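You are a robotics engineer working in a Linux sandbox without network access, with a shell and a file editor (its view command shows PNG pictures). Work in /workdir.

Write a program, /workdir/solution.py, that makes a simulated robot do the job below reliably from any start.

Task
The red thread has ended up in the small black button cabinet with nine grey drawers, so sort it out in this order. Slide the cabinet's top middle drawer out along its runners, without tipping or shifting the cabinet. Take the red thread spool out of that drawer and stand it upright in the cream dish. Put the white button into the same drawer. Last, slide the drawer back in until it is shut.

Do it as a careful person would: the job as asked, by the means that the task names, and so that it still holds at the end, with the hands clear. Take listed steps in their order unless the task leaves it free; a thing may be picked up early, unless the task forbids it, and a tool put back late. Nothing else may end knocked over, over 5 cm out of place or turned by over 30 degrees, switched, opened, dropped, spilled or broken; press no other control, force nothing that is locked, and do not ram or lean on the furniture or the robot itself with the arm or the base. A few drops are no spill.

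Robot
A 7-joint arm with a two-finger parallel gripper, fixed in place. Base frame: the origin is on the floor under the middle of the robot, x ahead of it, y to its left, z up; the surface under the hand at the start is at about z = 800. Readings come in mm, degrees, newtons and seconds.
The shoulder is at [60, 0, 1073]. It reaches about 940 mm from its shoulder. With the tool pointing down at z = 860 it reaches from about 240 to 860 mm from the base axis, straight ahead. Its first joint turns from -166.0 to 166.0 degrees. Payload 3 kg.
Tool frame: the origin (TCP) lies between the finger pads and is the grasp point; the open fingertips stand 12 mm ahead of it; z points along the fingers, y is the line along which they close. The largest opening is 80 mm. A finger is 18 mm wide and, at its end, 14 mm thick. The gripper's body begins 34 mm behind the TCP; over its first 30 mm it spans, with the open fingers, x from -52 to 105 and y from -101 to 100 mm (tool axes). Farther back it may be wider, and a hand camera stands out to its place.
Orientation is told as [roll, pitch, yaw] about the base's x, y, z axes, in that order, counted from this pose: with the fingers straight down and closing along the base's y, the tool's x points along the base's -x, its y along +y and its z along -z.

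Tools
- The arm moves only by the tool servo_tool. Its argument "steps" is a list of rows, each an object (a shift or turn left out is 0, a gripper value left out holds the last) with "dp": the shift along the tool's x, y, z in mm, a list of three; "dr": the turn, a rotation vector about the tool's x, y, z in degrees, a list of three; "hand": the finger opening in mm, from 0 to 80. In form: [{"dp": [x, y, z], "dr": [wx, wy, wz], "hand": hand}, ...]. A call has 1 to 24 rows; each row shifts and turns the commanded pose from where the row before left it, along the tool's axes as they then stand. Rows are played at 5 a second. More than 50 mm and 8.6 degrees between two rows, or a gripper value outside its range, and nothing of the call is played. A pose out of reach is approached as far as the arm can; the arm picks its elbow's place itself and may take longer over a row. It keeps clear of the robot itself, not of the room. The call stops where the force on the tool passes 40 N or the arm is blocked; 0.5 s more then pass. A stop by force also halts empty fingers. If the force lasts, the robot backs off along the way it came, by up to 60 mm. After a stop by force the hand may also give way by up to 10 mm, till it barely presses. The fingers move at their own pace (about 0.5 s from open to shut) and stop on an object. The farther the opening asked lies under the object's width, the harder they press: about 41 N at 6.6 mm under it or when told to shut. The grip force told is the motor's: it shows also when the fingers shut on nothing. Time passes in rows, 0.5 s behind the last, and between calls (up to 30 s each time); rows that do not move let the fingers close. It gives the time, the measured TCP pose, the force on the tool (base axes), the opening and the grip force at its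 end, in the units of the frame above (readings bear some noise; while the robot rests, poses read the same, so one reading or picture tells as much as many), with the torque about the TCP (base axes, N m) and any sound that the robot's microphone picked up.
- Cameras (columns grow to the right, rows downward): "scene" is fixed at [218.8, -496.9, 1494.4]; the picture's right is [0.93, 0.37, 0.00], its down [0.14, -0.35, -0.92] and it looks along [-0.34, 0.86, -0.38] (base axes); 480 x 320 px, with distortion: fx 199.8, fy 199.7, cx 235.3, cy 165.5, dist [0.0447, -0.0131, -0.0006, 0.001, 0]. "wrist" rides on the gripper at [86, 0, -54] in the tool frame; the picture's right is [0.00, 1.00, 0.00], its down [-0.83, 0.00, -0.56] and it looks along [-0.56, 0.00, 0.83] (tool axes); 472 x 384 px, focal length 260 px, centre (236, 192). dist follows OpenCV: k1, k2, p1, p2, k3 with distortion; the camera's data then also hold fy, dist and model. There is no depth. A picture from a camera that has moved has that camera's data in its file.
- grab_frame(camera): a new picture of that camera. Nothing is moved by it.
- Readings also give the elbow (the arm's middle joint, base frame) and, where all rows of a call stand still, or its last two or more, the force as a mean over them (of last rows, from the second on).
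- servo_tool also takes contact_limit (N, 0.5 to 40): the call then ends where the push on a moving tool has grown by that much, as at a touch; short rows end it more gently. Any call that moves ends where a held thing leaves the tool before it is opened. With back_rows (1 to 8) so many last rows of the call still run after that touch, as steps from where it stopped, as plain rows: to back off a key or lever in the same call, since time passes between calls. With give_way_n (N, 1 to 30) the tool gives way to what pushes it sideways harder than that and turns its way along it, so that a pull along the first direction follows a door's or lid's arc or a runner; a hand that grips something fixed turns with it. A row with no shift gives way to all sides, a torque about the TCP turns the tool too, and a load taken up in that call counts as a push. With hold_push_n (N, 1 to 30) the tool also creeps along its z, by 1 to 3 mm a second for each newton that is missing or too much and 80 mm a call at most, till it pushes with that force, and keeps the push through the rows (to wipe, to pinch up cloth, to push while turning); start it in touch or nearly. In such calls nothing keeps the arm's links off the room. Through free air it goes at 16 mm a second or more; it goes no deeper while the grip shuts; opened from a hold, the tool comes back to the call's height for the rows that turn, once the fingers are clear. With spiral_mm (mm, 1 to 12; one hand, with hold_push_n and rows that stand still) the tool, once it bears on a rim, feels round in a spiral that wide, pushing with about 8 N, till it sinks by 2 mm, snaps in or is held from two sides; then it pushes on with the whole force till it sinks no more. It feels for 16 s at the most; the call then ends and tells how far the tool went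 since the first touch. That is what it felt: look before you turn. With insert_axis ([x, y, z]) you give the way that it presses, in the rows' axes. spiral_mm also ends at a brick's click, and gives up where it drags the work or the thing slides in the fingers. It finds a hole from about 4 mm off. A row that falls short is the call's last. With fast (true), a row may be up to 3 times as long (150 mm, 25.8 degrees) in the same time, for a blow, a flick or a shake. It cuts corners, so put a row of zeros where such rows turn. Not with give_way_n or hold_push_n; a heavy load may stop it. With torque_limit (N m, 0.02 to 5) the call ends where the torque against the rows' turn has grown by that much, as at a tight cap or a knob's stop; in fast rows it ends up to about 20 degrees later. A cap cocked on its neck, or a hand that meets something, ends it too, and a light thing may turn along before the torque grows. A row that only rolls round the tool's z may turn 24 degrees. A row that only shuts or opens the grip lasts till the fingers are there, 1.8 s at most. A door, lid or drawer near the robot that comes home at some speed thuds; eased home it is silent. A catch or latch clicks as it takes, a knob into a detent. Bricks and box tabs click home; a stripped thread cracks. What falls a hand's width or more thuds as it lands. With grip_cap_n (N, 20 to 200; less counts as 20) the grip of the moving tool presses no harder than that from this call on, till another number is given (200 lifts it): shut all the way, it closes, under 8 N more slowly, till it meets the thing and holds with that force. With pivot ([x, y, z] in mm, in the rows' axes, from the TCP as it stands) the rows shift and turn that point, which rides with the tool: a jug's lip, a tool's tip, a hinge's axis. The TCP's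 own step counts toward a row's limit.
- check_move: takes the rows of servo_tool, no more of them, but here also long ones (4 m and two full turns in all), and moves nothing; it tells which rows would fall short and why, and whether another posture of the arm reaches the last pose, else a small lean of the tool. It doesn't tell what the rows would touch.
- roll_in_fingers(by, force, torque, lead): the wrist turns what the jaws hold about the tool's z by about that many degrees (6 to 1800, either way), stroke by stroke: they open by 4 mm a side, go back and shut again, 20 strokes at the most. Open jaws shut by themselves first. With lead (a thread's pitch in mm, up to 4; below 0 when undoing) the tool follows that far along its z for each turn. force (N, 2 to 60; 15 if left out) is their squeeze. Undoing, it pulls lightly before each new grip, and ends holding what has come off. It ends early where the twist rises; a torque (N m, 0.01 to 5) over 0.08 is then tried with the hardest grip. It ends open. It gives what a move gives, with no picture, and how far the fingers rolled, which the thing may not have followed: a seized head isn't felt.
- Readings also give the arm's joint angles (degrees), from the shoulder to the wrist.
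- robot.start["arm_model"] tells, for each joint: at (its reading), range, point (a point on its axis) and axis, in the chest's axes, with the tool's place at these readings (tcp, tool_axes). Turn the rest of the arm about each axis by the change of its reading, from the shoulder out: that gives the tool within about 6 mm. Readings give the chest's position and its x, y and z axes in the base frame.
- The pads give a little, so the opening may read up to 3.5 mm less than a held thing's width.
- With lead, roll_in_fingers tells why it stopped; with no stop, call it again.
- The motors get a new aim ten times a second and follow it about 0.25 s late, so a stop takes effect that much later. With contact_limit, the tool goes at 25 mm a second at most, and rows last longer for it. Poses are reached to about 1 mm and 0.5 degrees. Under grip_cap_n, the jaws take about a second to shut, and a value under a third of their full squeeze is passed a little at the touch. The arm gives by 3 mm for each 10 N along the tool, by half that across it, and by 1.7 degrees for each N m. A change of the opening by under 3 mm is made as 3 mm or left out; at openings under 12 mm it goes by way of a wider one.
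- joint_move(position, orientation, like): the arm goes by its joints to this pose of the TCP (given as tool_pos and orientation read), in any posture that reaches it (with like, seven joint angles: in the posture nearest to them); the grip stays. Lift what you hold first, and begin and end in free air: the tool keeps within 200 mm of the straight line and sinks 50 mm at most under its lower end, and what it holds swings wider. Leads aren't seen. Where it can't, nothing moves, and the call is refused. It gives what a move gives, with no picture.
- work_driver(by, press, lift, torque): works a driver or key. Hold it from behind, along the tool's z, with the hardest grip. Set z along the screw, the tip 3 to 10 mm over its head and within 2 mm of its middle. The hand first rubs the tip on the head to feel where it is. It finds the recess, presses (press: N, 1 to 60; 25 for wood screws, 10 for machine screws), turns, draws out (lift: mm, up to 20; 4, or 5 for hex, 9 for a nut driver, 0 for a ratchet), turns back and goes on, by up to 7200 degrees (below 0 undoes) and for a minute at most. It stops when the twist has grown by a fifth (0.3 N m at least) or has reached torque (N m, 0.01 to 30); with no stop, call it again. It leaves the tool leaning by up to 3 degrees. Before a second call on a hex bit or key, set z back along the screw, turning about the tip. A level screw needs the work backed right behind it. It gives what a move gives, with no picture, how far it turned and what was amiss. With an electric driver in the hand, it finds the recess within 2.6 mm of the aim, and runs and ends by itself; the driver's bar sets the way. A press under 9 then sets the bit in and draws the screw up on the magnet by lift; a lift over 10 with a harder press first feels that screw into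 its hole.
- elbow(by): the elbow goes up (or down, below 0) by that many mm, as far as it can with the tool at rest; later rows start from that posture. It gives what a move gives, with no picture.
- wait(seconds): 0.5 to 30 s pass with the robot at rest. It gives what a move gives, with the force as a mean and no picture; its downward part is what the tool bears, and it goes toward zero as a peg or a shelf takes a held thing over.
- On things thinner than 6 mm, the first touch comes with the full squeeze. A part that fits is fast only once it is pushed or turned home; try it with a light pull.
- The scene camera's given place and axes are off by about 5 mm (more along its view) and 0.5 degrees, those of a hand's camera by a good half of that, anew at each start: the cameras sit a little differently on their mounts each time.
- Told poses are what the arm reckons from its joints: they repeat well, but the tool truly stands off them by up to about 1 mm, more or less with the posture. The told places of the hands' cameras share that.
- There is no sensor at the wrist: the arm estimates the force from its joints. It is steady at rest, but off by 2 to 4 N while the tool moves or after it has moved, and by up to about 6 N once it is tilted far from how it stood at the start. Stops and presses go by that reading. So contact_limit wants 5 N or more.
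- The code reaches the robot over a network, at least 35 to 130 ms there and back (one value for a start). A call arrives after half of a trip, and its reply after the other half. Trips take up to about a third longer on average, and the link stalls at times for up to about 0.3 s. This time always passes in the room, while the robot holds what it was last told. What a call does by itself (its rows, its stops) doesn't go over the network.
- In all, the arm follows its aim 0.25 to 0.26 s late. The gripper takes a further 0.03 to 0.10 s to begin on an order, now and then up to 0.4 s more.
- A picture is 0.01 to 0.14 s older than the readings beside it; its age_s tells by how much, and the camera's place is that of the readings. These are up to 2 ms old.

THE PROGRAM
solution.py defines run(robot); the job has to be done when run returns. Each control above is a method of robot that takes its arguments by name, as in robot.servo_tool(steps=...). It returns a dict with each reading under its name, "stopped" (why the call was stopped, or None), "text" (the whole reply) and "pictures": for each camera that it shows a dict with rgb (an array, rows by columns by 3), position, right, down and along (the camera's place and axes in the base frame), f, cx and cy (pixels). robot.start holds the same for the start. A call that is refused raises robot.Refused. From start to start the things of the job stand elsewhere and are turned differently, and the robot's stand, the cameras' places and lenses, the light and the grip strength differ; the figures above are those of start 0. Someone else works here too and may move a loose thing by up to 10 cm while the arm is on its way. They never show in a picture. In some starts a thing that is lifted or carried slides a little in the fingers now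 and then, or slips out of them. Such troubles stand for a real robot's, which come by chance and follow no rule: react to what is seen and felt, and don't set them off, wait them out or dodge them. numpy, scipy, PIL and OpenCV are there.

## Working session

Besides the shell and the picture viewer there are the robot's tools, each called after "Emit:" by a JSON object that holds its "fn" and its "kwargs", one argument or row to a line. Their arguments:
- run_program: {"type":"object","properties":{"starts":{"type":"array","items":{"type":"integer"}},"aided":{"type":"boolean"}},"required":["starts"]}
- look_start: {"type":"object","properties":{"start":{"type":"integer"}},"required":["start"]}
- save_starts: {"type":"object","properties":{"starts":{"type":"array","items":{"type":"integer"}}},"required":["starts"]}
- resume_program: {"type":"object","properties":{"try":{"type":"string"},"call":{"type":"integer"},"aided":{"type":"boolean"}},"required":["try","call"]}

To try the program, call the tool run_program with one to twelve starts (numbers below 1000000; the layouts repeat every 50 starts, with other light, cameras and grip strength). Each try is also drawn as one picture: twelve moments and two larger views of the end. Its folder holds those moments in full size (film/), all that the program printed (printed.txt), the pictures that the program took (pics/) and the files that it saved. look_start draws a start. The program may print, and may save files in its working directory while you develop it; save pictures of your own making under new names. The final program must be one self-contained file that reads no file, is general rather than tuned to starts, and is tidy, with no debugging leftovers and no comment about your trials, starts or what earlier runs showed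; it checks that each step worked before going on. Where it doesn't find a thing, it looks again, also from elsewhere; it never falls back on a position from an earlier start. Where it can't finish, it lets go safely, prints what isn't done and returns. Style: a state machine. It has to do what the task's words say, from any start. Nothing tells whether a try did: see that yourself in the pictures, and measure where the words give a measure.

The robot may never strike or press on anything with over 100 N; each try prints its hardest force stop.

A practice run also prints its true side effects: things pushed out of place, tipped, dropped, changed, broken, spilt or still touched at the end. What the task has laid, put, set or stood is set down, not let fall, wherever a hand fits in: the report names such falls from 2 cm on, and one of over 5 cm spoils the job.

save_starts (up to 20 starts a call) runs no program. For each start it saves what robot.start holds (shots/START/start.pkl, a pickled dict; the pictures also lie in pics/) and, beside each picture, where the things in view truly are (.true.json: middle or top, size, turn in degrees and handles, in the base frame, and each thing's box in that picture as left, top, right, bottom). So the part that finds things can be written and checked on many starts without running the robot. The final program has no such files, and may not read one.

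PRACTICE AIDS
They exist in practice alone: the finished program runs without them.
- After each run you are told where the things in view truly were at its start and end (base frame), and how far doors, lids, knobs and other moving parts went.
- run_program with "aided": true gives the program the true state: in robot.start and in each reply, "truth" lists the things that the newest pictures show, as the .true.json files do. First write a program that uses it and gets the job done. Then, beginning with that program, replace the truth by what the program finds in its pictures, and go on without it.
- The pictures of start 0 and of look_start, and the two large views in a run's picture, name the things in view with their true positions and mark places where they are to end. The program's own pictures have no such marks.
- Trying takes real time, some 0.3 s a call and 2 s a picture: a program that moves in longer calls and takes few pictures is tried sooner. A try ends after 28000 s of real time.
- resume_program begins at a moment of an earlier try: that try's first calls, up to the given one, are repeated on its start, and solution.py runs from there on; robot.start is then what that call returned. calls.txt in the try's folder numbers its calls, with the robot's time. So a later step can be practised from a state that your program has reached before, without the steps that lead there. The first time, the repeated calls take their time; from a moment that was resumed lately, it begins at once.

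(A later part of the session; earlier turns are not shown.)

View /workdir/dev/m_scene_0.png

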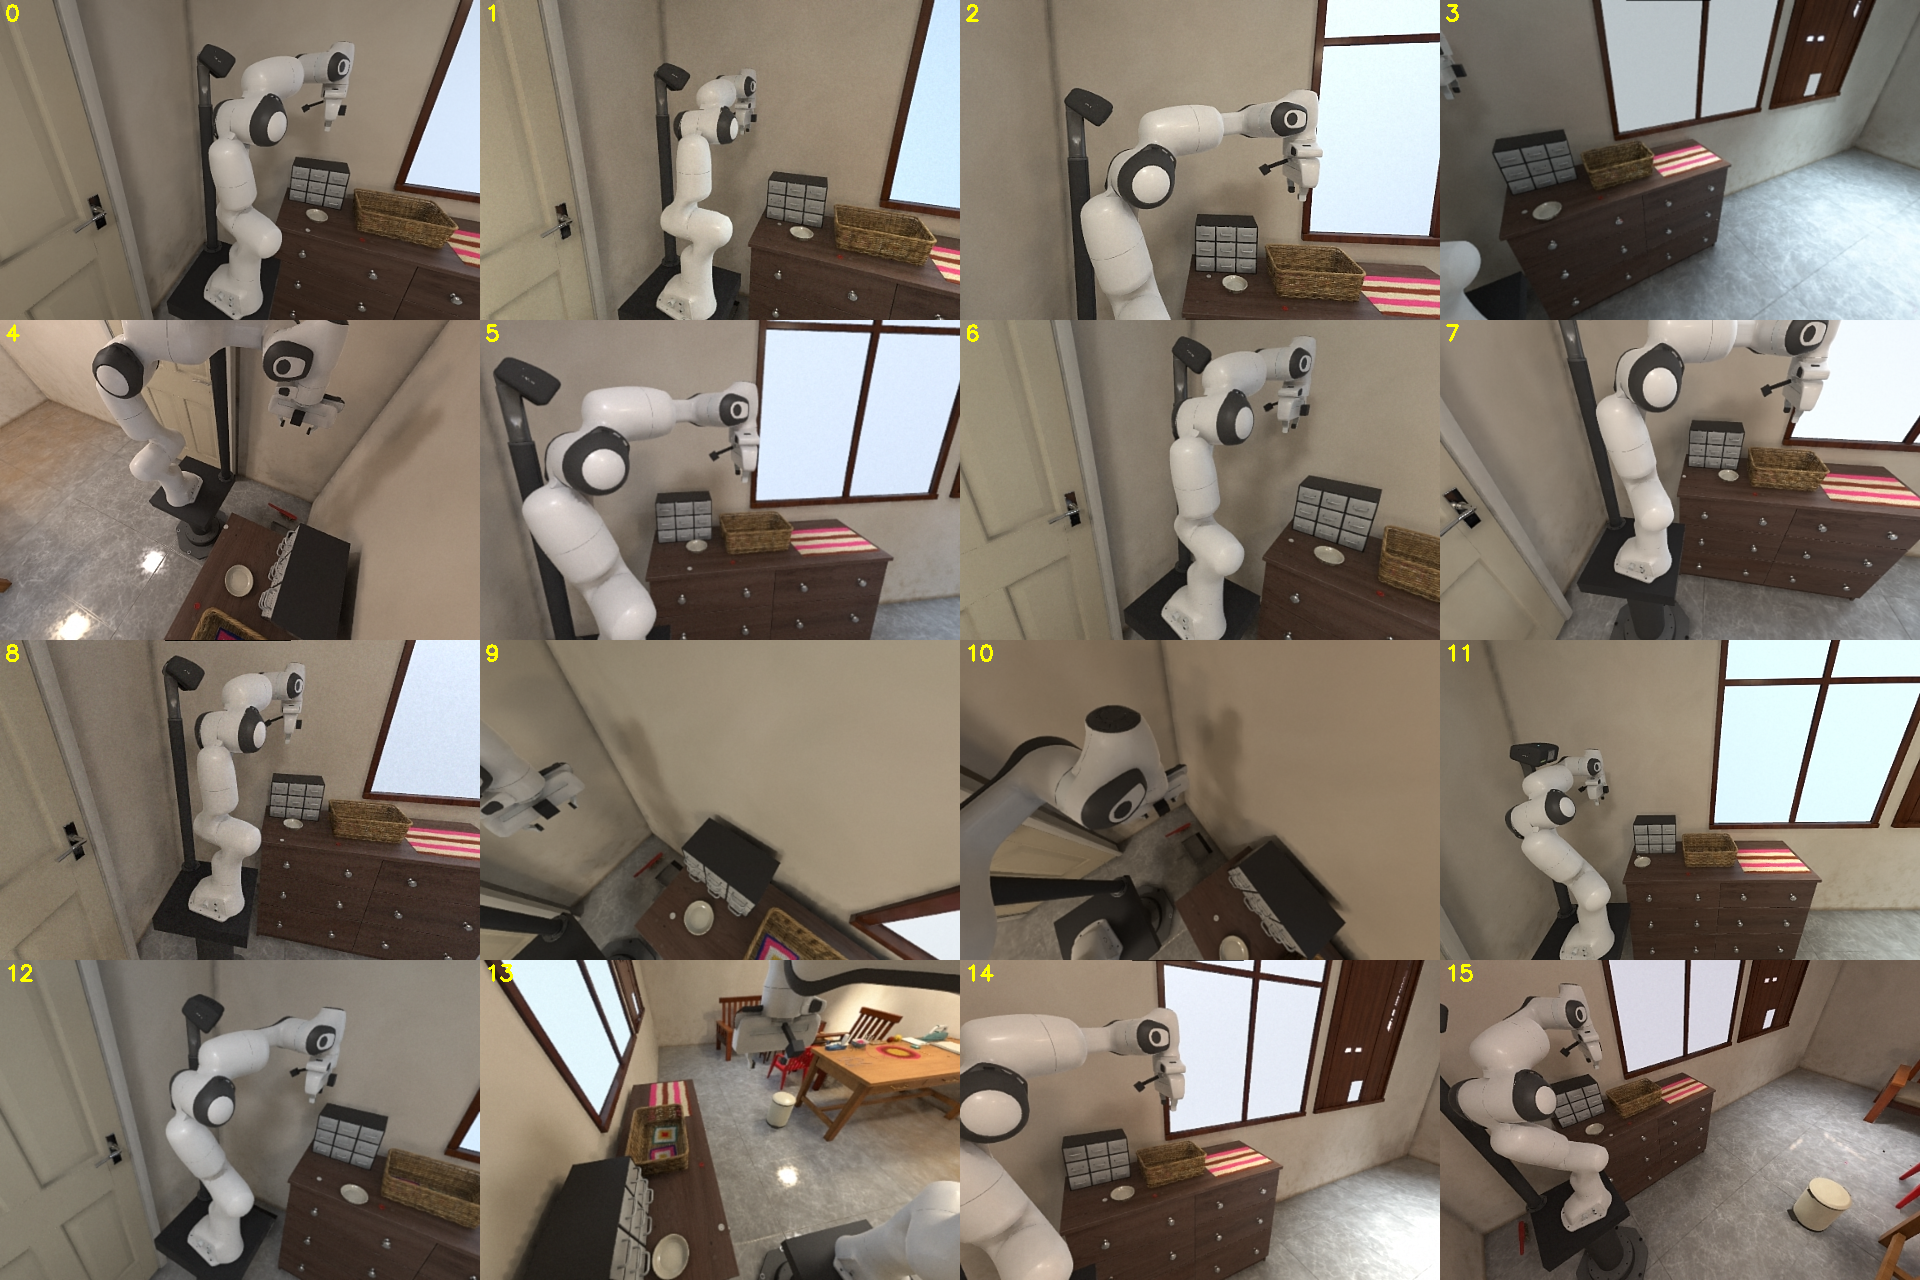

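View /workdir/dev/m_wrist_0.png

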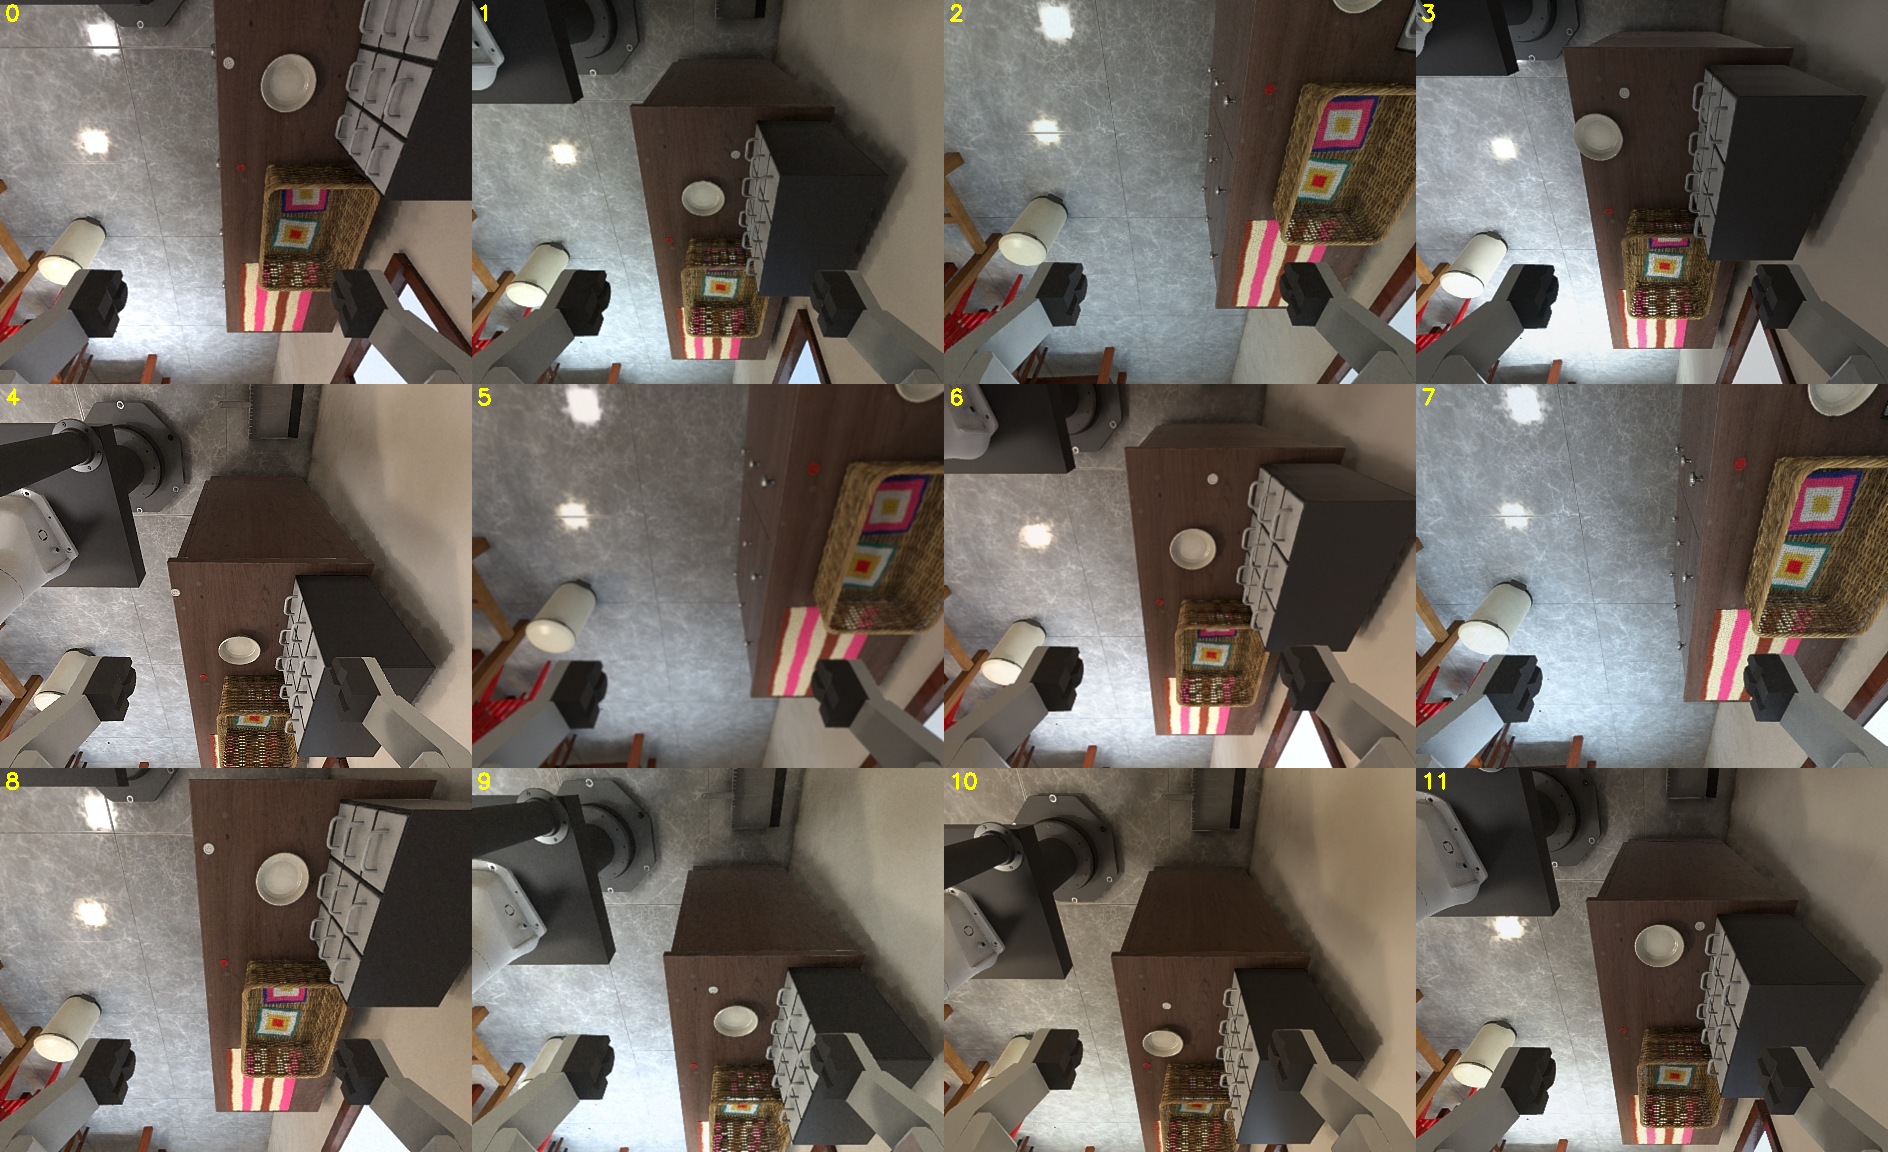

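```bash
cd /workdir; python3 - <<'E'
import pickle, json, numpy as np, cv2
for s in range(50):
    d=pickle.load(open(f'shots/{s}/start.pkl','rb'))
    p=d['pictures']['scene']; w=d['pictures']['wrist']
    g=cv2.cvtColor(p['rgb'],cv2.COLOR_RGB2GRAY)
    from scipy.spatial.transform import Rotation as Ro
    R=Ro.from_euler('xyz',d['orientation'],degrees=True).as_matrix()@np.diag([-1,1,-1.])
    print(s,p['position'],p['along'].round(2),p['f'],round(cv2.Laplacian(g,cv2.CV_32F).std(),1),'| w',w['f'],(R.T@(w['position']-d['tool_pos'])).round(1),(R.T@w['along']).round(3),w.get('dist'), d['joint angles'])
E
```

```text
0 [ 218.8 -496.9 1494.4] [-0.34  0.86 -0.38] 199.8 19.1 | w 260.5 [ 86.    0.7 -53.9] [-0.563 -0.     0.826] None [59.2, -15.4, 3.1, 97.3, 0.8, 98.0, 62.3]
1 [ 398.6 -646.9 1494.7] [-0.38  0.88 -0.28] 242.6 19.2 | w 260.5 [ 86.5   0.2 -53.9] [-0.563  0.001  0.827] None [87.6, 0.1, 1.4, 81.7, 0.0, 98.2, 89.0]
2 [ 219.7 -496.5 1495.3] [-0.08  0.99 -0.14] 247.8 26.9 | w 260.5 [ 86.8   0.1 -54. ] [-0.562  0.001  0.827] None [27.7, -14.4, 2.2, 98.5, 0.6, 95.9, 30.0]
3 [ 401.4 -497.3 1494. ] [ 0.42  0.75 -0.51] 217.5 12.4 | w 260.5 [ 85.9  -0.3 -54. ] [-0.563 -0.     0.827] None [80.5, 0.9, 1.8, 81.2, -0.1, 98.0, 82.4]
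4 [ 398.3  499.1 1652.8] [-0.48 -0.24 -0.84] 190.9 19.1 | w 260.5 [ 86.2   0.7 -54. ] [-0.562 -0.001  0.827] None [86.7, -10.9, 25.0, 107.4, 4.7, 82.6, 110.7]
5 [ 220.5 -496.6 1494.7] [ 0.14  0.94 -0.3 ] 239.6 15.6 | w 260.5 [ 85.9   0.4 -53.9] [-0.562  0.001  0.827] None [33.6, -18.1, 2.1, 105.7, 0.4, 92.5, 35.6]
6 [ 398.1 -497.4 1494.4] [-0.55  0.74 -0.4 ] 253.1 13.9 | w 260.5 [ 85.5   0.3 -54.2] [-0.562 -0.     0.827] None [69.0, -11.0, 13.6, 93.3, 2.6, 97.3, 82.6]
7 [ 219.6 -497.2 1493.7] [-0.12  0.8  -0.59] 212.3 18.7 | w 260.5 [ 86.   -0.3 -54.1] [-0.563 -0.     0.827] None [29.4, -10.8, 1.3, 102.1, 0.3, 88.7, 30.6]
8 [ 219.4 -646.8 1494.3] [-0.18  0.88 -0.43] 227.1 22.0 | w 260.5 [ 86.6  -0.3 -54.4] [-0.563 -0.002  0.826] None [66.5, -10.2, 1.1, 93.9, 0.3, 96.2, 67.8]
9 [ 398.7  501.7 1652.9] [-0.37  0.49 -0.79] 190.9 8.9 | w 260.5 [ 86.1   0.4 -54.2] [-0.563 -0.002  0.826] None [71.1, -13.0, 36.3, 107.8, 7.6, 82.9, 105.7]
10 [  48.8  500.8 1652.6] [-0.35  0.24 -0.9 ] 164.4 8.2 | w 260.5 [ 86.2  -0.3 -54.1] [-0.563  0.001  0.826] None [115.9, 2.2, -1.1, 93.5, 0.0, 84.3, 114.8]
11 [ 400.1 -646.7 1654.5] [ 0.02  0.93 -0.36] 197.7 28.3 | w 260.5 [ 86.1  -0.6 -53.8] [-0.565  0.     0.825] None [43.0, -24.8, 43.7, 106.4, 16.8, 91.9, 84.5]
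12 [ 398.4 -497.4 1653.9] [-0.45  0.73 -0.52] 251.5 10.8 | w 260.5 [ 86.5   0.  -54.3] [-0.561  0.001  0.828] None [62.0, -24.9, 4.1, 113.1, 1.7, 91.7, 65.8]
13 [  52.5  499.4 1493.3] [ 0.7  -0.15 -0.7 ] 170.1 16.1 | w 260.5 [ 86.1  -0.3 -53.9] [-0.563 -0.001  0.826] None [30.2, -11.4, 2.6, 99.7, 0.5, 91.7, 32.8]
14 [ 222.4 -495.  1493.8] [ 0.41  0.85 -0.34] 225.1 21.2 | w 260.5 [ 85.7   0.1 -53.9] [-0.563  0.     0.826] None [23.9, -16.4, 2.7, 101.0, 0.8, 95.4, 26.5]
15 [  51.7 -647.9 1653.5] [ 0.47  0.6  -0.64] 197.7 23.0 | w 260.5 [ 86.2  -0.5 -53.9] [-0.562 -0.001  0.827] None [42.9, -32.0, 4.8, 117.1, 2.6, 94.8, 47.1]
16 [ 398.5 -647.5 1653.8] [-0.43  0.7  -0.57] 240.1 15.3 | w 260.5 [ 86.7  -0.2 -54.1] [-0.563 -0.     0.827] None [82.3, -29.1, 17.9, 116.9, 8.6, 91.1, 98.2]
17 [ 397.4 -497.6 1495.3] [-0.73  0.67 -0.11] 197.7 13.8 | w 260.5 [ 85.8  -0.2 -54.1] [-0.562  0.001  0.827] None [70.6, -6.6, 1.0, 86.5, 0.2, 100.0, 71.7]
18 [ 220.8 -496.6 1495.3] [ 0.24  0.96 -0.12] 191.6 21.5 | w 260.5 [ 85.9   0.3 -53.8] [-0.562  0.     0.827] None [31.2, -22.1, 2.7, 116.0, 1.0, 86.1, 33.7]
19 [ 400.  -497.2 1653.6] [ 0.01  0.79 -0.61] 201.4 25.2 | w 260.5 [ 86.5   0.6 -53.9] [-0.563  0.001  0.827] None [64.8, -13.7, 41.1, 107.4, 9.0, 83.1, 104.0]
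20 [ 222.6 -497.6 1495.1] [ 0.72  0.67 -0.19] 184.1 17.5 | w 260.5 [ 85.8   0.1 -53.9] [-0.563  0.001  0.826] None [47.4, -29.6, 5.7, 111.8, 2.8, 97.6, 52.8]
21 [  51.1 -646.7 1655.2] [ 0.29  0.94 -0.19] 220.5 22.9 | w 260.5 [ 87.6  -0.2 -53.7] [-0.562  0.     0.827] None [31.7, -13.0, 2.2, 91.8, 0.5, 101.2, 33.9]
22 [  48.8 -497.3 1493.8] [-0.33  0.76 -0.56] 195.4 21.7 | w 260.5 [ 85.6   0.3 -54. ] [-0.562  0.     0.827] None [57.1, -22.5, 4.3, 103.2, 1.7, 99.2, 61.4]
23 [ 398.1 -648.1 1653.5] [-0.55  0.52 -0.66] 201.3 15.7 | w 260.5 [ 86.   -0.6 -53.9] [-0.561  0.     0.828] None [68.6, -8.9, 0.9, 100.2, 0.1, 88.7, 69.4]
24 [ 398.7 -647.2 1653.9] [-0.35  0.77 -0.53] 202.4 10.3 | w 260.5 [ 86.3   0.3 -54.3] [-0.562  0.001  0.827] None [57.4, -11.9, 1.1, 104.1, 0.2, 87.7, 58.5]
25 [ 399.4  499.3 1652.4] [-0.18 -0.21 -0.96] 227.2 17.2 | w 260.5 [ 85.5  -0.1 -54. ] [-0.563  0.     0.827] None [70.1, -10.9, 12.2, 91.1, 2.3, 99.6, 82.5]
26 [  48.2 -647.2 1654.6] [-0.52  0.78 -0.34] 212.3 11.4 | w 260.5 [ 86.6  -0.3 -54.2] [-0.563  0.001  0.826] None [68.0, -8.2, 1.2, 99.8, 0.2, 88.3, 69.2]
27 [ 398.   500.4 1652.9] [-0.58  0.12 -0.81] 248.9 13.0 | w 260.5 [ 86.5  -0.2 -54.1] [-0.563  0.     0.827] None [111.5, 5.2, -7.1, 78.8, 0.7, 96.0, 104.5]
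28 [ 399.   498.7 1652.6] [-0.28 -0.36 -0.89] 190.0 10.9 | w 260.5 [ 86.2  -0.4 -54.2] [-0.562 -0.     0.827] None [66.5, -14.0, 38.5, 108.1, 8.7, 83.0, 103.1]
29 [ 218.  -497.3 1494.5] [-0.56  0.75 -0.35] 193.9 12.5 | w 260.5 [ 86.3   0.3 -54.3] [-0.562  0.001  0.827] None [42.9, -36.3, 35.5, 113.5, 20.3, 96.9, 75.4]
30 [ 221.4 -497.3 1493.9] [ 0.38  0.76 -0.53] 210.3 23.9 | w 260.5 [ 85.5   0.3 -53.9] [-0.562 -0.001  0.827] None [56.6, -3.6, 1.3, 84.4, 0.0, 99.1, 57.9]
31 [ 398.8 -497.3 1493.9] [-0.32  0.78 -0.55] 246.7 23.3 | w 260.5 [ 86.4  -0.4 -54.2] [-0.562  0.     0.827] None [47.6, -37.6, 6.4, 122.2, 4.0, 95.0, 53.1]
32 [ 401.1 -647.1 1654.2] [ 0.32  0.83 -0.45] 206.4 15.9 | w 260.5 [ 85.6   0.4 -54.1] [-0.563  0.001  0.827] None [45.8, -19.8, 51.1, 108.5, 15.3, 84.4, 93.8]
33 [ 398.6 -497.5 1493.7] [-0.4   0.71 -0.59] 222.1 22.9 | w 260.5 [ 86.   -0.3 -53.8] [-0.563  0.     0.827] None [74.4, -21.8, 2.4, 111.4, 0.9, 90.3, 76.6]
34 [ 400.  -646.6 1655. ] [ 0.01  0.97 -0.23] 239.7 13.9 | w 260.5 [ 86.2   0.3 -54.1] [-0.562  0.     0.827] None [67.5, -17.7, 2.8, 101.1, 0.9, 96.6, 70.3]
35 [ 397.3 -648.  1654.5] [-0.74  0.55 -0.38] 217.4 12.0 | w 260.5 [ 85.6  -0.  -54.1] [-0.561  0.001  0.828] None [45.5, -20.7, 37.5, 110.0, 12.5, 86.8, 80.5]
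36 [ 400.7 -496.6 1495.5] [ 0.19  0.98 -0.09] 199.7 18.4 | w 260.5 [ 86.3   0.1 -54.3] [-0.563  0.     0.826] None [50.6, -15.2, 34.9, 94.9, 8.7, 97.6, 85.7]
37 [  52.4 -497.5 1495. ] [ 0.68  0.7  -0.22] 248.6 22.9 | w 260.5 [ 85.9  -0.4 -54. ] [-0.562  0.001  0.827] None [17.0, -29.9, 4.9, 120.7, 2.4, 89.1, 21.1]
38 [ 397.9 -497.6 1494.1] [-0.59  0.67 -0.46] 224.7 14.5 | w 260.5 [ 86.6   0.1 -54.1] [-0.561 -0.     0.828] None [76.4, -22.3, 4.3, 115.5, 1.6, 86.7, 80.2]
39 [ 398.8 -647.5 1653.7] [-0.34  0.71 -0.61] 201.8 15.8 | w 260.5 [ 86.1  -0.3 -54.1] [-0.563  0.     0.826] None [70.1, -14.5, 2.9, 96.0, 0.7, 98.5, 73.0]
40 [ 399.2 -646.6 1655.2] [-0.21  0.96 -0.18] 217.6 23.6 | w 260.5 [ 86.2  -0.5 -53.6] [-0.563  0.     0.827] None [76.9, -19.5, 2.7, 113.8, 0.9, 85.6, 79.5]
41 [ 398.9 -496.7 1495.2] [-0.29  0.94 -0.15] 229.5 22.6 | w 260.5 [ 86.   -0.4 -54.1] [-0.561 -0.     0.828] None [53.5, -10.0, 34.1, 102.3, 5.6, 85.9, 86.8]
42 [ 221.2 -496.7 1495.3] [ 0.34  0.93 -0.11] 219.7 20.5 | w 260.5 [ 86.2   0.6 -54.4] [-0.562  0.001  0.827] None [21.3, -30.9, 5.4, 119.2, 2.8, 91.6, 26.0]
43 [ 401.1 -646.9 1494.7] [ 0.31  0.9  -0.31] 185.6 17.8 | w 260.5 [ 86.1  -0.6 -53.9] [-0.562  0.     0.827] None [60.7, -28.3, 5.7, 112.5, 2.7, 95.6, 66.0]
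44 [ 399.9 -647.1 1653.7] [-0.04  0.8  -0.6 ] 229.8 22.2 | w 260.5 [ 86.4   0.1 -54. ] [-0.562 -0.     0.827] None [58.6, -14.6, 39.2, 108.4, 9.2, 83.1, 95.8]
45 [  51.  -497.1 1494. ] [ 0.28  0.82 -0.5 ] 239.8 22.0 | w 260.5 [ 86.7   0.3 -54.2] [-0.563 -0.     0.827] None [36.1, -27.9, 4.9, 116.2, 2.3, 91.7, 40.3]
46 [ 401.  -647.3 1493.8] [ 0.3   0.78 -0.55] 229.8 17.0 | w 260.5 [ 86.4   0.4 -53.9] [-0.562  0.001  0.827] None [72.0, -23.0, 7.7, 111.5, 3.0, 91.3, 79.2]
47 [ 401.4 -646.9 1654.6] [ 0.4   0.85 -0.33] 197.9 20.1 | w 260.5 [ 86.1  -0.4 -54.3] [-0.562  0.     0.827] None [28.9, -26.9, 5.9, 108.2, 2.7, 98.6, 34.6]
48 [ 221.6 -647.9 1653.5] [ 0.46  0.6  -0.65] 193.9 19.6 | w 260.5 [ 86.6  -0.2 -54.1] [-0.561  0.     0.828] None [76.2, -29.6, 3.7, 117.6, 1.8, 92.0, 79.5]
49 [ 220.7 -496.6 1495. ] [ 0.19  0.96 -0.21] 254.0 24.5 | w 260.5 [ 86.3   0.2 -53.9] [-0.564  0.002  0.826] None [69.4, -23.0, 4.2, 109.2, 1.7, 93.8, 73.4]
```

View /workdir/dev/m_scene_16.png

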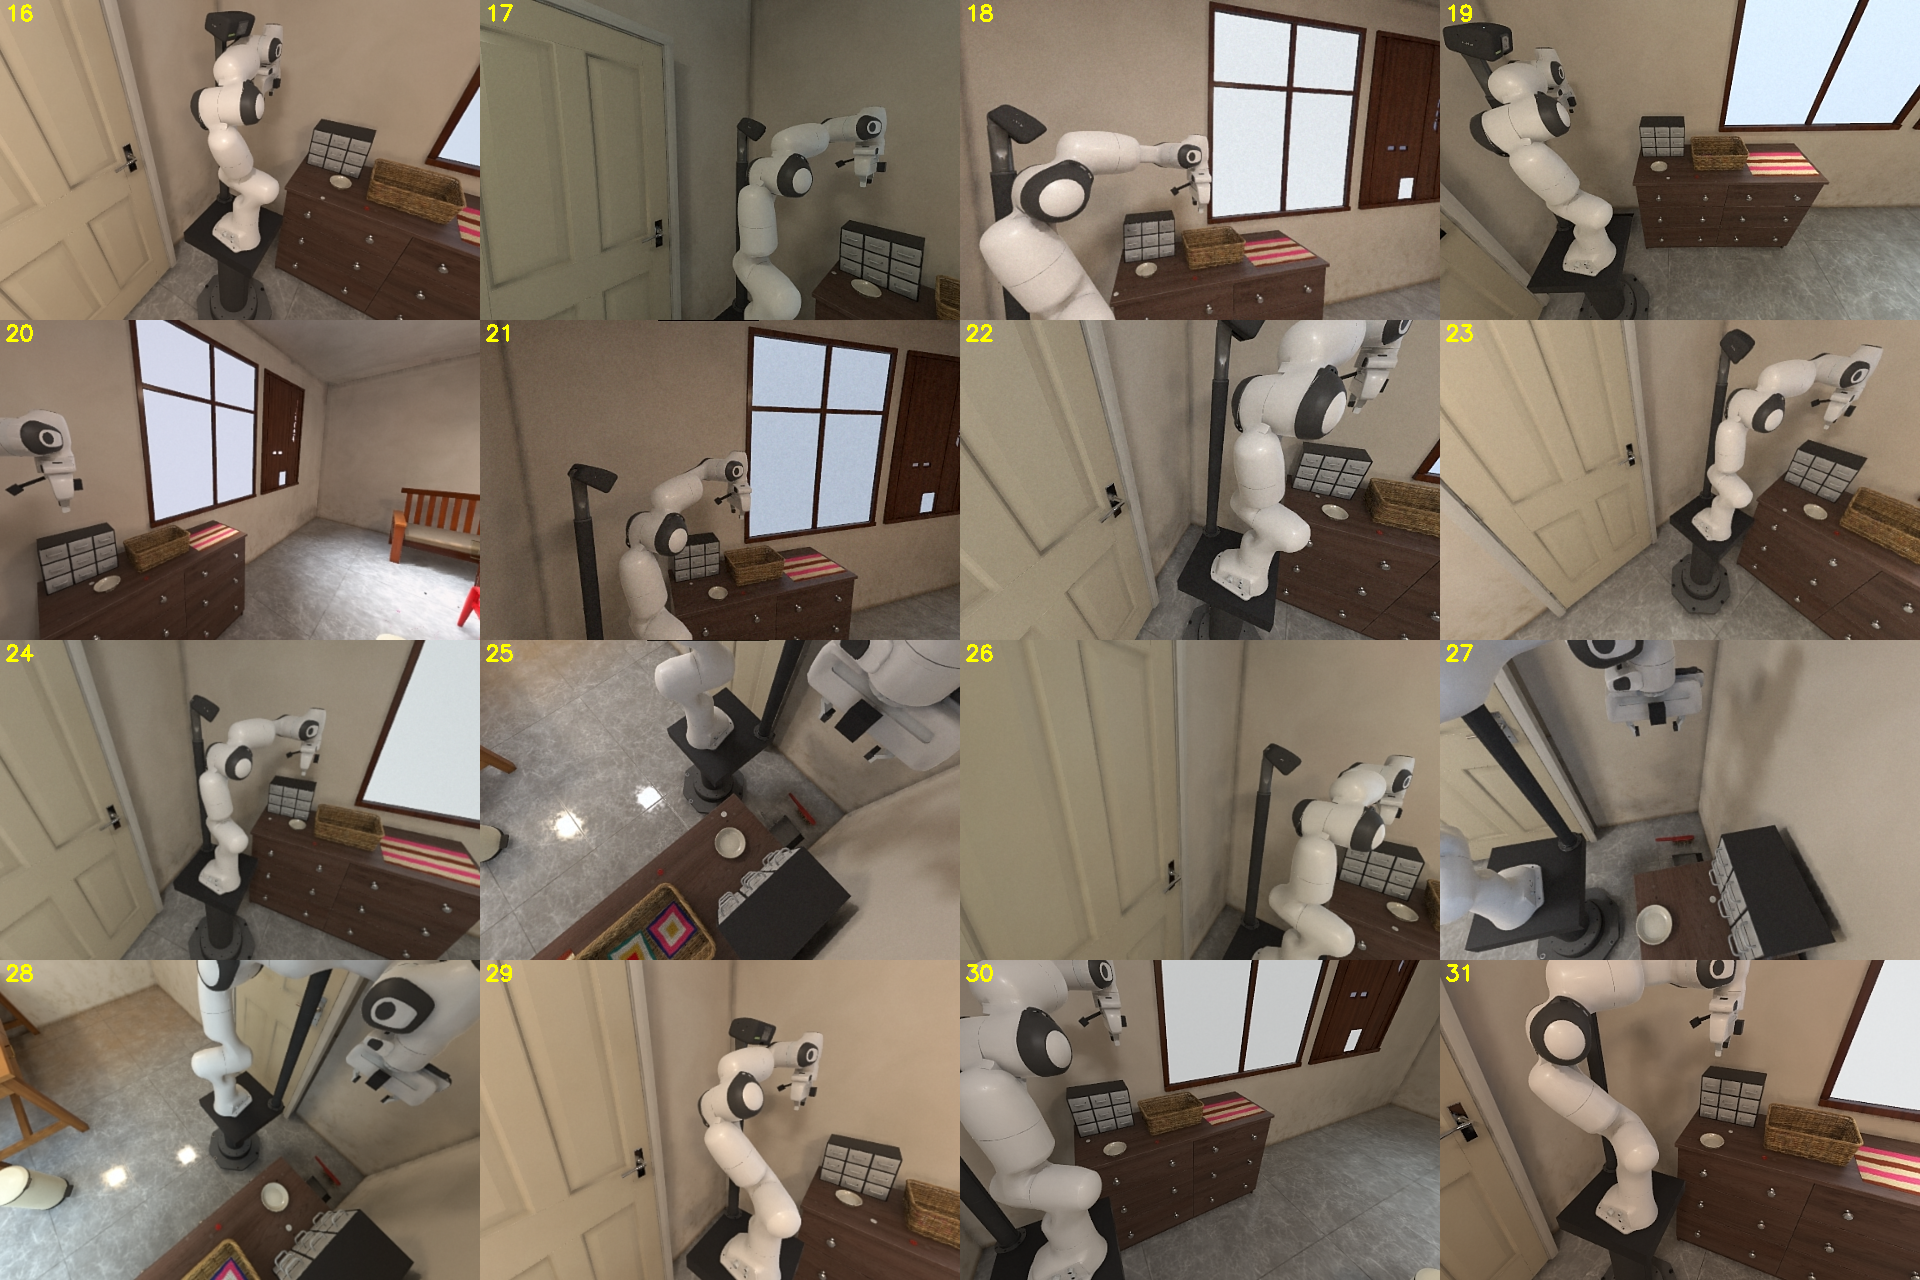

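```bash
cd /workdir; cat > dev/xlib.py <<'E'
import numpy as np, cv2, pickle, time
from scipy.spatial.transform import Rotation as Rot
R0=np.diag([-1.,1.,-1.])
def rot_of(o): return Rot.from_euler('xyz',o,degrees=True).as_matrix()@R0
def ori_of(R): return Rot.from_matrix(R@R0).as_euler('xyz',degrees=True).tolist()
def aim(head,tilt):
    """camera side opposite to heading; tilt>0: fingers lean toward heading"""
    return Rot.from_euler('z',head,degrees=True).as_matrix()@Rot.from_euler('y',-tilt,degrees=True).as_matrix()@R0
class X:
    def __init__(s,robot):
        s.r=robot; s.take(robot.start); s.shots={}
    def take(s,rep):
        s.rep=rep
        if 'tool_pos' in rep:
            s.p=np.array(rep['tool_pos'],float); s.R=rot_of(rep['orientation'])
        return rep
    def log(s,tag):
        r=s.rep
        print(tag,'t',r.get('t'),r.get('tool_pos'),r.get('orientation'),'F',r.get('contact_force'),'T',r.get('torque'),'op',r.get('opening'),r.get('grasp_force'),'q',r.get('joint angles'),'stop',r.get('stopped'),list(r.get('pictures',{})))
    def rows(s,p,R,hand=None,step=40,rs=7.5,n=None):
        p=np.array(p,float); rv=Rot.from_matrix(s.R.T@R).as_rotvec()
        n=n or int(max(1,np.ceil(np.linalg.norm(p-s.p)/step),np.ceil(np.degrees(np.linalg.norm(rv))/rs)))
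        out=[]
        for i in range(n):
            Ri=s.R@Rot.from_rotvec(rv*i/n).as_matrix()
            row={'dp':(Ri.T@(p-s.p)/n).tolist(),'dr':np.degrees(rv/n).tolist()}
            if hand is not None: row['hand']=hand
            out.append(row)
        return out
    def move(s,p,R=None,hand=None,step=40,rs=7.5,n=None,tag='mv',**kw):
        R=s.R if R is None else R
        rows=s.rows(p,R,hand,step,rs,n)
        for i in range(0,len(rows),24):
            s.take(s.r.servo_tool(steps=rows[i:i+24],**kw))
            if s.rep['stopped']: break
        s.log(tag+' '+str(np.round(p,1))); return s.rep
    def hand(s,w,**kw):
        s.take(s.r.servo_tool(steps=[{'hand':w}],**kw)); s.log('hand')
    def shot(s,name,cam='wrist'):
        rep=s.r.grab_frame(camera=cam)
        s.shots[name]=dict(rep['pictures'][cam],tool_pos=s.p.copy(),R=s.R.copy(),opening=s.rep['opening'],truth=rep.get('truth'))
        pickle.dump(s.shots,open('shots.pkl','wb'))
        return rep
E
cat > dev/e1.py <<'E'
def run(robot):
    x=X(robot); print(robot.start.keys())
    x.move([250,420,1330],aim(90,0)); print(x.rep['text'])
    rep=x.shot('top'); print(rep['text'],rep.keys())
    # hand level, under the scene camera
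    x.move([340,450,1400],aim(60,60))
    x.move([380,480,1400],aim(60,90)); x.shot('h1','scene')
    Rz=lambda a:Rot.from_euler('z',a,degrees=True).as_matrix()
    R=aim(60,90)
    for a in (45,90):
        x.move([380,480,1400],R@Rz(a)); x.shot(f'h{a}','scene')
    x.hand(0); x.shot('h90c','scene');x.shot('h90cw')
    for a in (0,-45,-90):
        x.move([380,480,1400],R@Rz(a)); x.shot(f'hc{a}','scene')
    x.hand(80)
    x.move([380,480,1400],R)
    x.move([300,400,1300],aim(90,30)); x.shot('c0')
    x.move([330,440,1150],aim(90,20)); x.shot('c1')
    x.move([330,460,1080],aim(90,30)); x.shot('c2')
    x.move([330,480,1020],aim(90,45)); x.shot('c3')
    x.move([330,520,1010],aim(90,45)); x.shot('c4')
E
cat dev/xlib.py dev/e1.py > solution.py
```

```text
(no output)
```

Emit:
{"fn": "run_program", "kwargs": {
  "starts": [25],
  "aided": true
}}

```text
start 25: the program ran to its end; ended at 31 s after 30 calls; force stops 0; side effects: none; picture: runs/004_start25/film.png
truly, at the start (base frame, mm): top centre drawer of the button cabinet middle [330.0, 668.0, 987.0], slid to 0.0 (shut 0.0, open 115.0); button dish top [294.0, 454.0, 806.0], turned -116.0 degrees; button middle [238.0, 356.0, 802.0], turned 68.0 degrees; top left drawer of the button cabinet middle [231.0, 668.0, 987.0], slid to 0.0 (shut 0.0, open 115.0)
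truly, at the end (base frame, mm): top centre drawer of the button cabinet middle [330.0, 668.0, 987.0], slid to 0.0 (shut 0.0, open 115.0); top left drawer of the button cabinet middle [231.0, 668.0, 987.0], slid to 0.0 (shut 0.0, open 115.0); middle centre drawer of the button cabinet middle [330.0, 668.0, 908.0], slid to 0.0 (shut 0.0, open 115.0); top right drawer of the button cabinet middle [429.0, 668.0, 987.0], slid to 0.0 (shut 0.0, open 115.0); button cabinet middle [330.0, 675.0, 920.0], turned -90.0 degrees; middle left drawer of the button cabinet middle [231.0, 668.0, 908.0], slid to 0.0 (shut 0.0, open 115.0); middle right drawer of the button cabinet middle [429.0, 668.0, 908.0], slid to 0.0 (shut 0.0, open 115.0); bottom centre drawer of the button cabinet middle [330.0, 668.0, 830.0], slid to 0.0 (shut 0.0, open 115.0); bottom left drawer of the button cabinet middle [231.0, 668.0, 830.0], slid to 0.0 (shut 0.0, open 115.0); bottom right drawer of the button cabinet middle [429.0, 668.0, 830.0], slid to 0.0 (shut 0.0, open 115.0); button middle [550.0, 370.0, 802.0], turned -90.0 degrees; crochet square middle [625.0, 540.0, 810.0], its own corners [[560.0, 596.0, 810.0], [569.0, 475.0, 810.0], [690.0, 484.0, 810.0], [681.0, 605.0, 810.0]], 100% lying open; basket for finished work middle [700.0, 540.0, 865.0], turned 0.0 degrees
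truly, parts that move: top centre drawer of the button cabinet slides from 0 (shut) to 115 (open) mm: 0 at the start, 0 to 0 on the way, 0 at the end; top left drawer of the button cabinet slides from 0 (shut) to 115 (open) mm: 0 at the start, 0 to 0 on the way, 0 at the end; top right drawer of the button cabinet slides from 0 (shut) to 115 (open) mm: 0 at the start, 0 to 0 on the way, 0 at the end; middle centre drawer of the button cabinet slides from 0 (shut) to 115 (open) mm: 0 at the start, 0 to 0 on the way, 0 at the end; middle right drawer of the button cabinet slides from 0 (shut) to 115 (open) mm: 0 at the start, 0 to 0 on the way, 0 at the end; middle left drawer of the button cabinet slides from 0 (shut) to 115 (open) mm: 0 at the start, 0 to 0 on the way, 0 at the end; bottom centre drawer of the button cabinet slides from 0 (shut) to 115 (open) mm: 0 at the start, 0 to 0 on the way, 0 at the end; bottom right drawer of the button cabinet slides from 0 (shut) to 115 (open) mm: 0 at the start, 0 to 0 on the way, 0 at the end
 -89.8, -52.5] F [0.0, 0.3, 1.6] T [-0.51, 0.21, -0.08] op 79.9 0.1 q [80.0, -18.3, -21.2, 131.8, -0.5, -24.7, -5.8] stop None []
mv [ 380  480 1400] t 8.8 [379.3, 480.3, 1398.9] [89.9, -45.1, -29.8] F [1.7, -1.6, 4.2] T [-0.66, 0.52, 0.35] op 79.9 0.0 q [92.8, -20.2, -28.7, 131.6, 12.8, -25.1, 23.7] stop None []
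mv [ 380  480 1400] t 10.8 [380.4, 479.7, 1400.7] [89.9, -0.1, -30.1] F [2.2, -1.2, 3.2] T [-0.61, 0.4, 0.13] op 79.9 0.0 q [105.2, -22.7, -35.4, 129.7, 27.5, -26.2, 51.7] stop None []
hand t 12.1 [379.8, 480.1, 1400.6] [89.9, 0.0, -30.1] F [2.9, -1.3, 3.0] T [-0.58, 0.48, 0.29] op 0.0 29.3 q [105.1, -22.6, -35.3, 129.7, 27.6, -26.2, 51.7] stop None []
mv [ 380  480 1400] t 15.4 [379.7, 480.2, 1400.8] [-2.5, -90.0, 62.3] F [3.5, 0.1, 3.2] T [-0.73, 0.32, 0.33] op 0.0 29.6 q [76.0, -18.0, -18.2, 131.7, -2.9, -24.4, -2.9] stop None []
mv [ 380  480 1400] t 17.4 [380.6, 480.1, 1400.0] [-90.0, -44.8, 150.2] F [3.1, -0.5, 2.8] T [-0.69, 0.28, 0.35] op 0.0 29.4 q [62.3, -16.6, -9.9, 131.0, -17.5, -25.3, -32.2] stop None []
mv [ 380  480 1400] t 19.3 [379.7, 479.3, 1400.2] [-90.2, 0.0, 150.2] F [2.1, -0.7, 3.3] T [-0.58, 0.46, 0.3] op 0.0 28.8 q [47.1, -16.2, 1.2, 130.0, -27.2, -26.7, -65.0] stop None []
hand t 20.5 [379.7, 479.3, 1400.1] [-90.2, -0.1, 150.2] F [2.1, -0.6, 3.2] T [-0.53, 0.42, 0.3] op 79.9 0.0 q [47.1, -16.2, 1.2, 130.0, -27.2, -26.7, -64.9] stop None []
mv [ 380  480 1400] t 23.5 [380.3, 480.8, 1399.8] [56.0, -89.6, 4.0] F [1.7, -1.1, 2.4] T [-0.7, 0.38, 0.22] op 79.9 0.1 q [76.4, -17.9, -18.8, 131.7, -3.7, -24.3, -1.9] stop None []
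mv [ 300  400 1300] t 25.8 [299.8, 399.7, 1300.1] [-0.4, -29.8, 90.1] F [-0.6, -0.7, 1.5] T [-0.01, -0.01, 0.0] op 79.9 0.1 q [95.0, -36.9, -30.2, 124.3, -6.9, 60.8, -22.4] stop None []
mv [ 330  440 1150] t 27.3 [330.4, 439.9, 1150.3] [0.2, -20.3, 89.9] F [-0.7, -0.5, 1.6] T [-0.05, 0.13, -0.12] op 79.9 0.0 q [98.5, -22.2, -39.2, 130.6, -4.6, 49.4, -28.2] stop None []
mv [ 330  460 1080] t 28.3 [330.1, 460.0, 1080.4] [0.0, -29.9, 90.1] F [0.2, -0.7, 2.1] T [0.03, 0.2, 0.09] op 79.9 0.0 q [106.2, -18.6, -48.1, 140.4, 4.8, 26.9, -37.4] stop None []
mv [ 330  480 1020] t 29.7 [330.3, 479.7, 1019.2] [0.0, -44.8, 90.1] F [0.5, 0.0, 0.1] T [0.06, 0.3, 0.22] op 79.9 0.0 q [141.7, -25.3, -80.2, 146.3, 26.0, -0.4, -62.5] stop None []
mv [ 330  520 1010] t 30.7 [329.9, 520.8, 1009.7] [-0.2, -45.0, 89.9] F [1.0, -0.5, 1.4] T [-0.24, 0.13, 0.1] op 79.9 0.0 q [159.7, -24.6, -94.8, 140.3, 26.8, -2.6, -61.5] stop None []
```

```bash
cd /workdir; ls runs/004_start25 runs/004_start25/pics; head -c 3000 runs/004_start25/printed.txt; cat runs/004_start25/calls.txt | head -12; cat > dev/mont.py <<'E'
import pickle,sys,cv2,numpy as np
def mont(ims,cols,out,scale=1):
    h=max(i.shape[0] for i in ims); w=max(i.shape[1] for i in ims)
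    ims=[cv2.copyMakeBorder(i,0,h-i.shape[0],0,w-i.shape[1],0) for i in ims]
    while len(ims)%cols: ims.append(ims[0]*0)
    M=np.vstack([np.hstack(ims[i:i+cols]) for i in range(0,len(ims),cols)])
    if scale!=1: M=cv2.resize(M,None,fx=scale,fy=scale,interpolation=cv2.INTER_CUBIC)
    cv2.imwrite(out,M)
if __name__=='__main__':
    S=pickle.load(open(sys.argv[1]+'/shots.pkl','rb'))
    names=sys.argv[4:] or list(S)
    ims=[]
    for n in names:
        im=S[n]['rgb'][...,::-1].copy(); cv2.putText(im,n,(4,14),0,0.5,(0,255,255),1); ims.append(im)
    mont(ims,int(sys.argv[2]),'/workdir/dev/m.png',float(sys.argv[3]))
E
python3 dev/mont.py runs/004_start25 4 1
```

```text
runs/004_start25:
calls.txt
film
film.png
pics
printed.txt
shots.pkl
solution.py

runs/004_start25/pics:
000_scene.json
000_scene.png
000_wrist.json
000_wrist.png
002_wrist.json
002_wrist.png
006_scene.json
006_scene.png
008_scene.json
008_scene.png
010_scene.json
010_scene.png
012_scene.json
012_scene.png
013_wrist.json
013_wrist.png
015_scene.json
015_scene.png
017_scene.json
017_scene.png
019_scene.json
019_scene.png
024_wrist.json
024_wrist.png
026_wrist.json
026_wrist.png
028_wrist.json
028_wrist.png
030_wrist.json
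030_wrist.png
032_wrist.json
032_wrist.png
dict_keys(['stopped', 'text', 't', 'tool_pos', 'orientation', 'contact_force', 'torque', 'opening', 'grasp_force', 'joint angles', 'elbow', 'chest position', 'chest axes', 'truth', 'pictures', 'arm_model'])
mv [ 250  420 1330] t 3.0 [250.4, 420.0, 1330.5] [-0.1, 0.1, 90.3] F [-0.1, 0.2, 0.6] T [0.05, 0.25, 0.05] op 79.9 0.0 q [69.5, -13.6, -3.2, 95.1, -0.9, 98.5, -24.0] stop None []
t: 3.0
tool_pos: [250.4, 420.0, 1330.5]
orientation: [-0.1, 0.1, 90.3]
contact_force: [-0.1, 0.2, 0.6]
torque: [0.05, 0.25, 0.05]
opening: 79.9
grasp_force: 0.0
joint angles: [69.5, -13.6, -3.2, 95.1, -0.9, 98.5, -24.0]
elbow: [66.1, 3.7, 1400.0]
joints allow a turn about the tool's z of: [140.0, -190.0]
chest position: [-0.1, 0.1, 1073.1]
chest axes: [[1.0, 0.0, 0.0], [0.0, 1.0, 0.0], [0.0, 0.0, 1.0]]
taken dict_keys(['stopped', 'text', 'taken', 'truth', 'pictures'])
mv [ 340  450 1400] t 5.4 [339.9, 448.9, 1400.1] [0.3, -60.0, 59.3] F [0.2, -0.4, 1.2] T [-0.32, 0.13, 0.2] op 79.9 0.0 q [61.4, -29.7, -2.8, 126.1, -0.2, 23.7, -1.2] stop None []
mv [ 380  480 1400] t 7.0 [380.8, 479.9, 1400.4] [112.5, -89.8, -52.5] F [0.0, 0.3, 1.6] T [-0.51, 0.21, -0.08] op 79.9 0.1 q [80.0, -18.3, -21.2, 131.8, -0.5, -24.7, -5.8] stop None []
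mv [ 380  480 1400] t 8.8 [379.3, 480.3, 1398.9] [89.9, -45.1, -29.8] F [1.7, -1.6, 4.2] T [-0.66, 0.52, 0.35] op 79.9 0.0 q [92.8, -20.2, -28.7, 131.6, 12.8, -25.1, 23.7] stop None []
mv [ 380  480 1400] t 10.8 [380.4, 479.7, 1400.7] [89.9, -0.1, -30.1] F [2.2, -1.2, 3.2] T [-0.61, 0.4, 0.13] op 79.9 0.0 q [105.2, -22.7, -35.4, 129.7, 27.5, -26.2, 51.7] stop None []
hand t 12.1 [379.8, 480.1, 1400.6] [89.9, 0.0, -30.1] F [2.9, -1.3, 3.0] T [-0.58, 0.48, 0.29] op 0.0 29.3 q [105.1, -22.6, -35.3, 129.7, 27.6, -26.2, 51.7] stop None []
mv [ 380  480 1400] t 15.4 [379.7, 480.2, 1400.8] [-2.5, -90.0, 62.3] F [3.5, 0.1, 3.2] T [-0.73, 0.32, 0.33] op 0.0 29.6 q [76.0, -18.0, -18.2, 131.7, -2.9, -24.4, -2.9] stop None []
mv [ 380  480 1400] t 17.4 [380.6, 480.1, 1400.0] [-90.0, -44.8, 150.2] F [3.1, -0.5, 2.8] T [-0.69, 0.28, 0.35] op 0.0 29.4 q [62.3, -16.6, -9.9, 131.0, -17.5, -25.3, -32.2] stop None []
mv [ 380  480 1400] t 19.3 [379.7, 479.3, 1400.2] [-90.2, 0.0, 150.2] F [2.1, -0.7, 3.3] T [-0.58, 0.46, 0.3] op 0.0 28.8 q [47.1, -16.2, 1.2, 130.0, -27.2, -26.7, -65.0] stop None []
hand t 20.5 [379.7, 479.3, 1400.1] [-90.2, -0.1, 150.2] F [2.1, -0.6, 3.2] T [-0.53, 0.42, 0.3] op 79.9 0.0 q [47.1, -16.2, 1.2, 130.0, -27.2, -26.7, -64.9] stop None []
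mv [ 380  480 1400] t 23.5 [380.3, 480.8, 1399.8] [56.0, -89.6, 4.0] F [1.7, -1.1, 2.4] T [-0.7, 0.38, 0.22] op 79.9 0.1 q [76.4, -17.9, -18.8, 131.7, -3.7, -24.3, -1.9] stop None []
mv [ 300  400 1300] t 25.8 [299.8, 399.7, 1300.1] [-0.4, -29.8, 90.1] F [-0.6, -0.7, 1.5] T [-0.01, -0.01, 0.0] op 79.9 0.1 q [95.0, -36.9, -30.2, 124.3, -6.9, 60.8, -22.4] stop None []
mv [ 330  440 1150] t 27.3 [330.4, 439.9, 1150.3] [0.2, -20.3, 89.9] F [-0.7, -0.5, 1.6] T [-0.05, 0.13, -0.12] op 79.9 0.0 q [98.5, -22.2, 1 3.0 s servo_tool
2 3.0 s grab_frame
3 5.4 s servo_tool
4 7.0 s servo_tool
5 7.0 s grab_frame
6 8.8 s servo_tool
7 8.8 s grab_frame
8 10.8 s servo_tool
9 10.9 s grab_frame
10 12.1 s servo_tool
11 12.1 s grab_frame
12 12.2 s grab_frame
```

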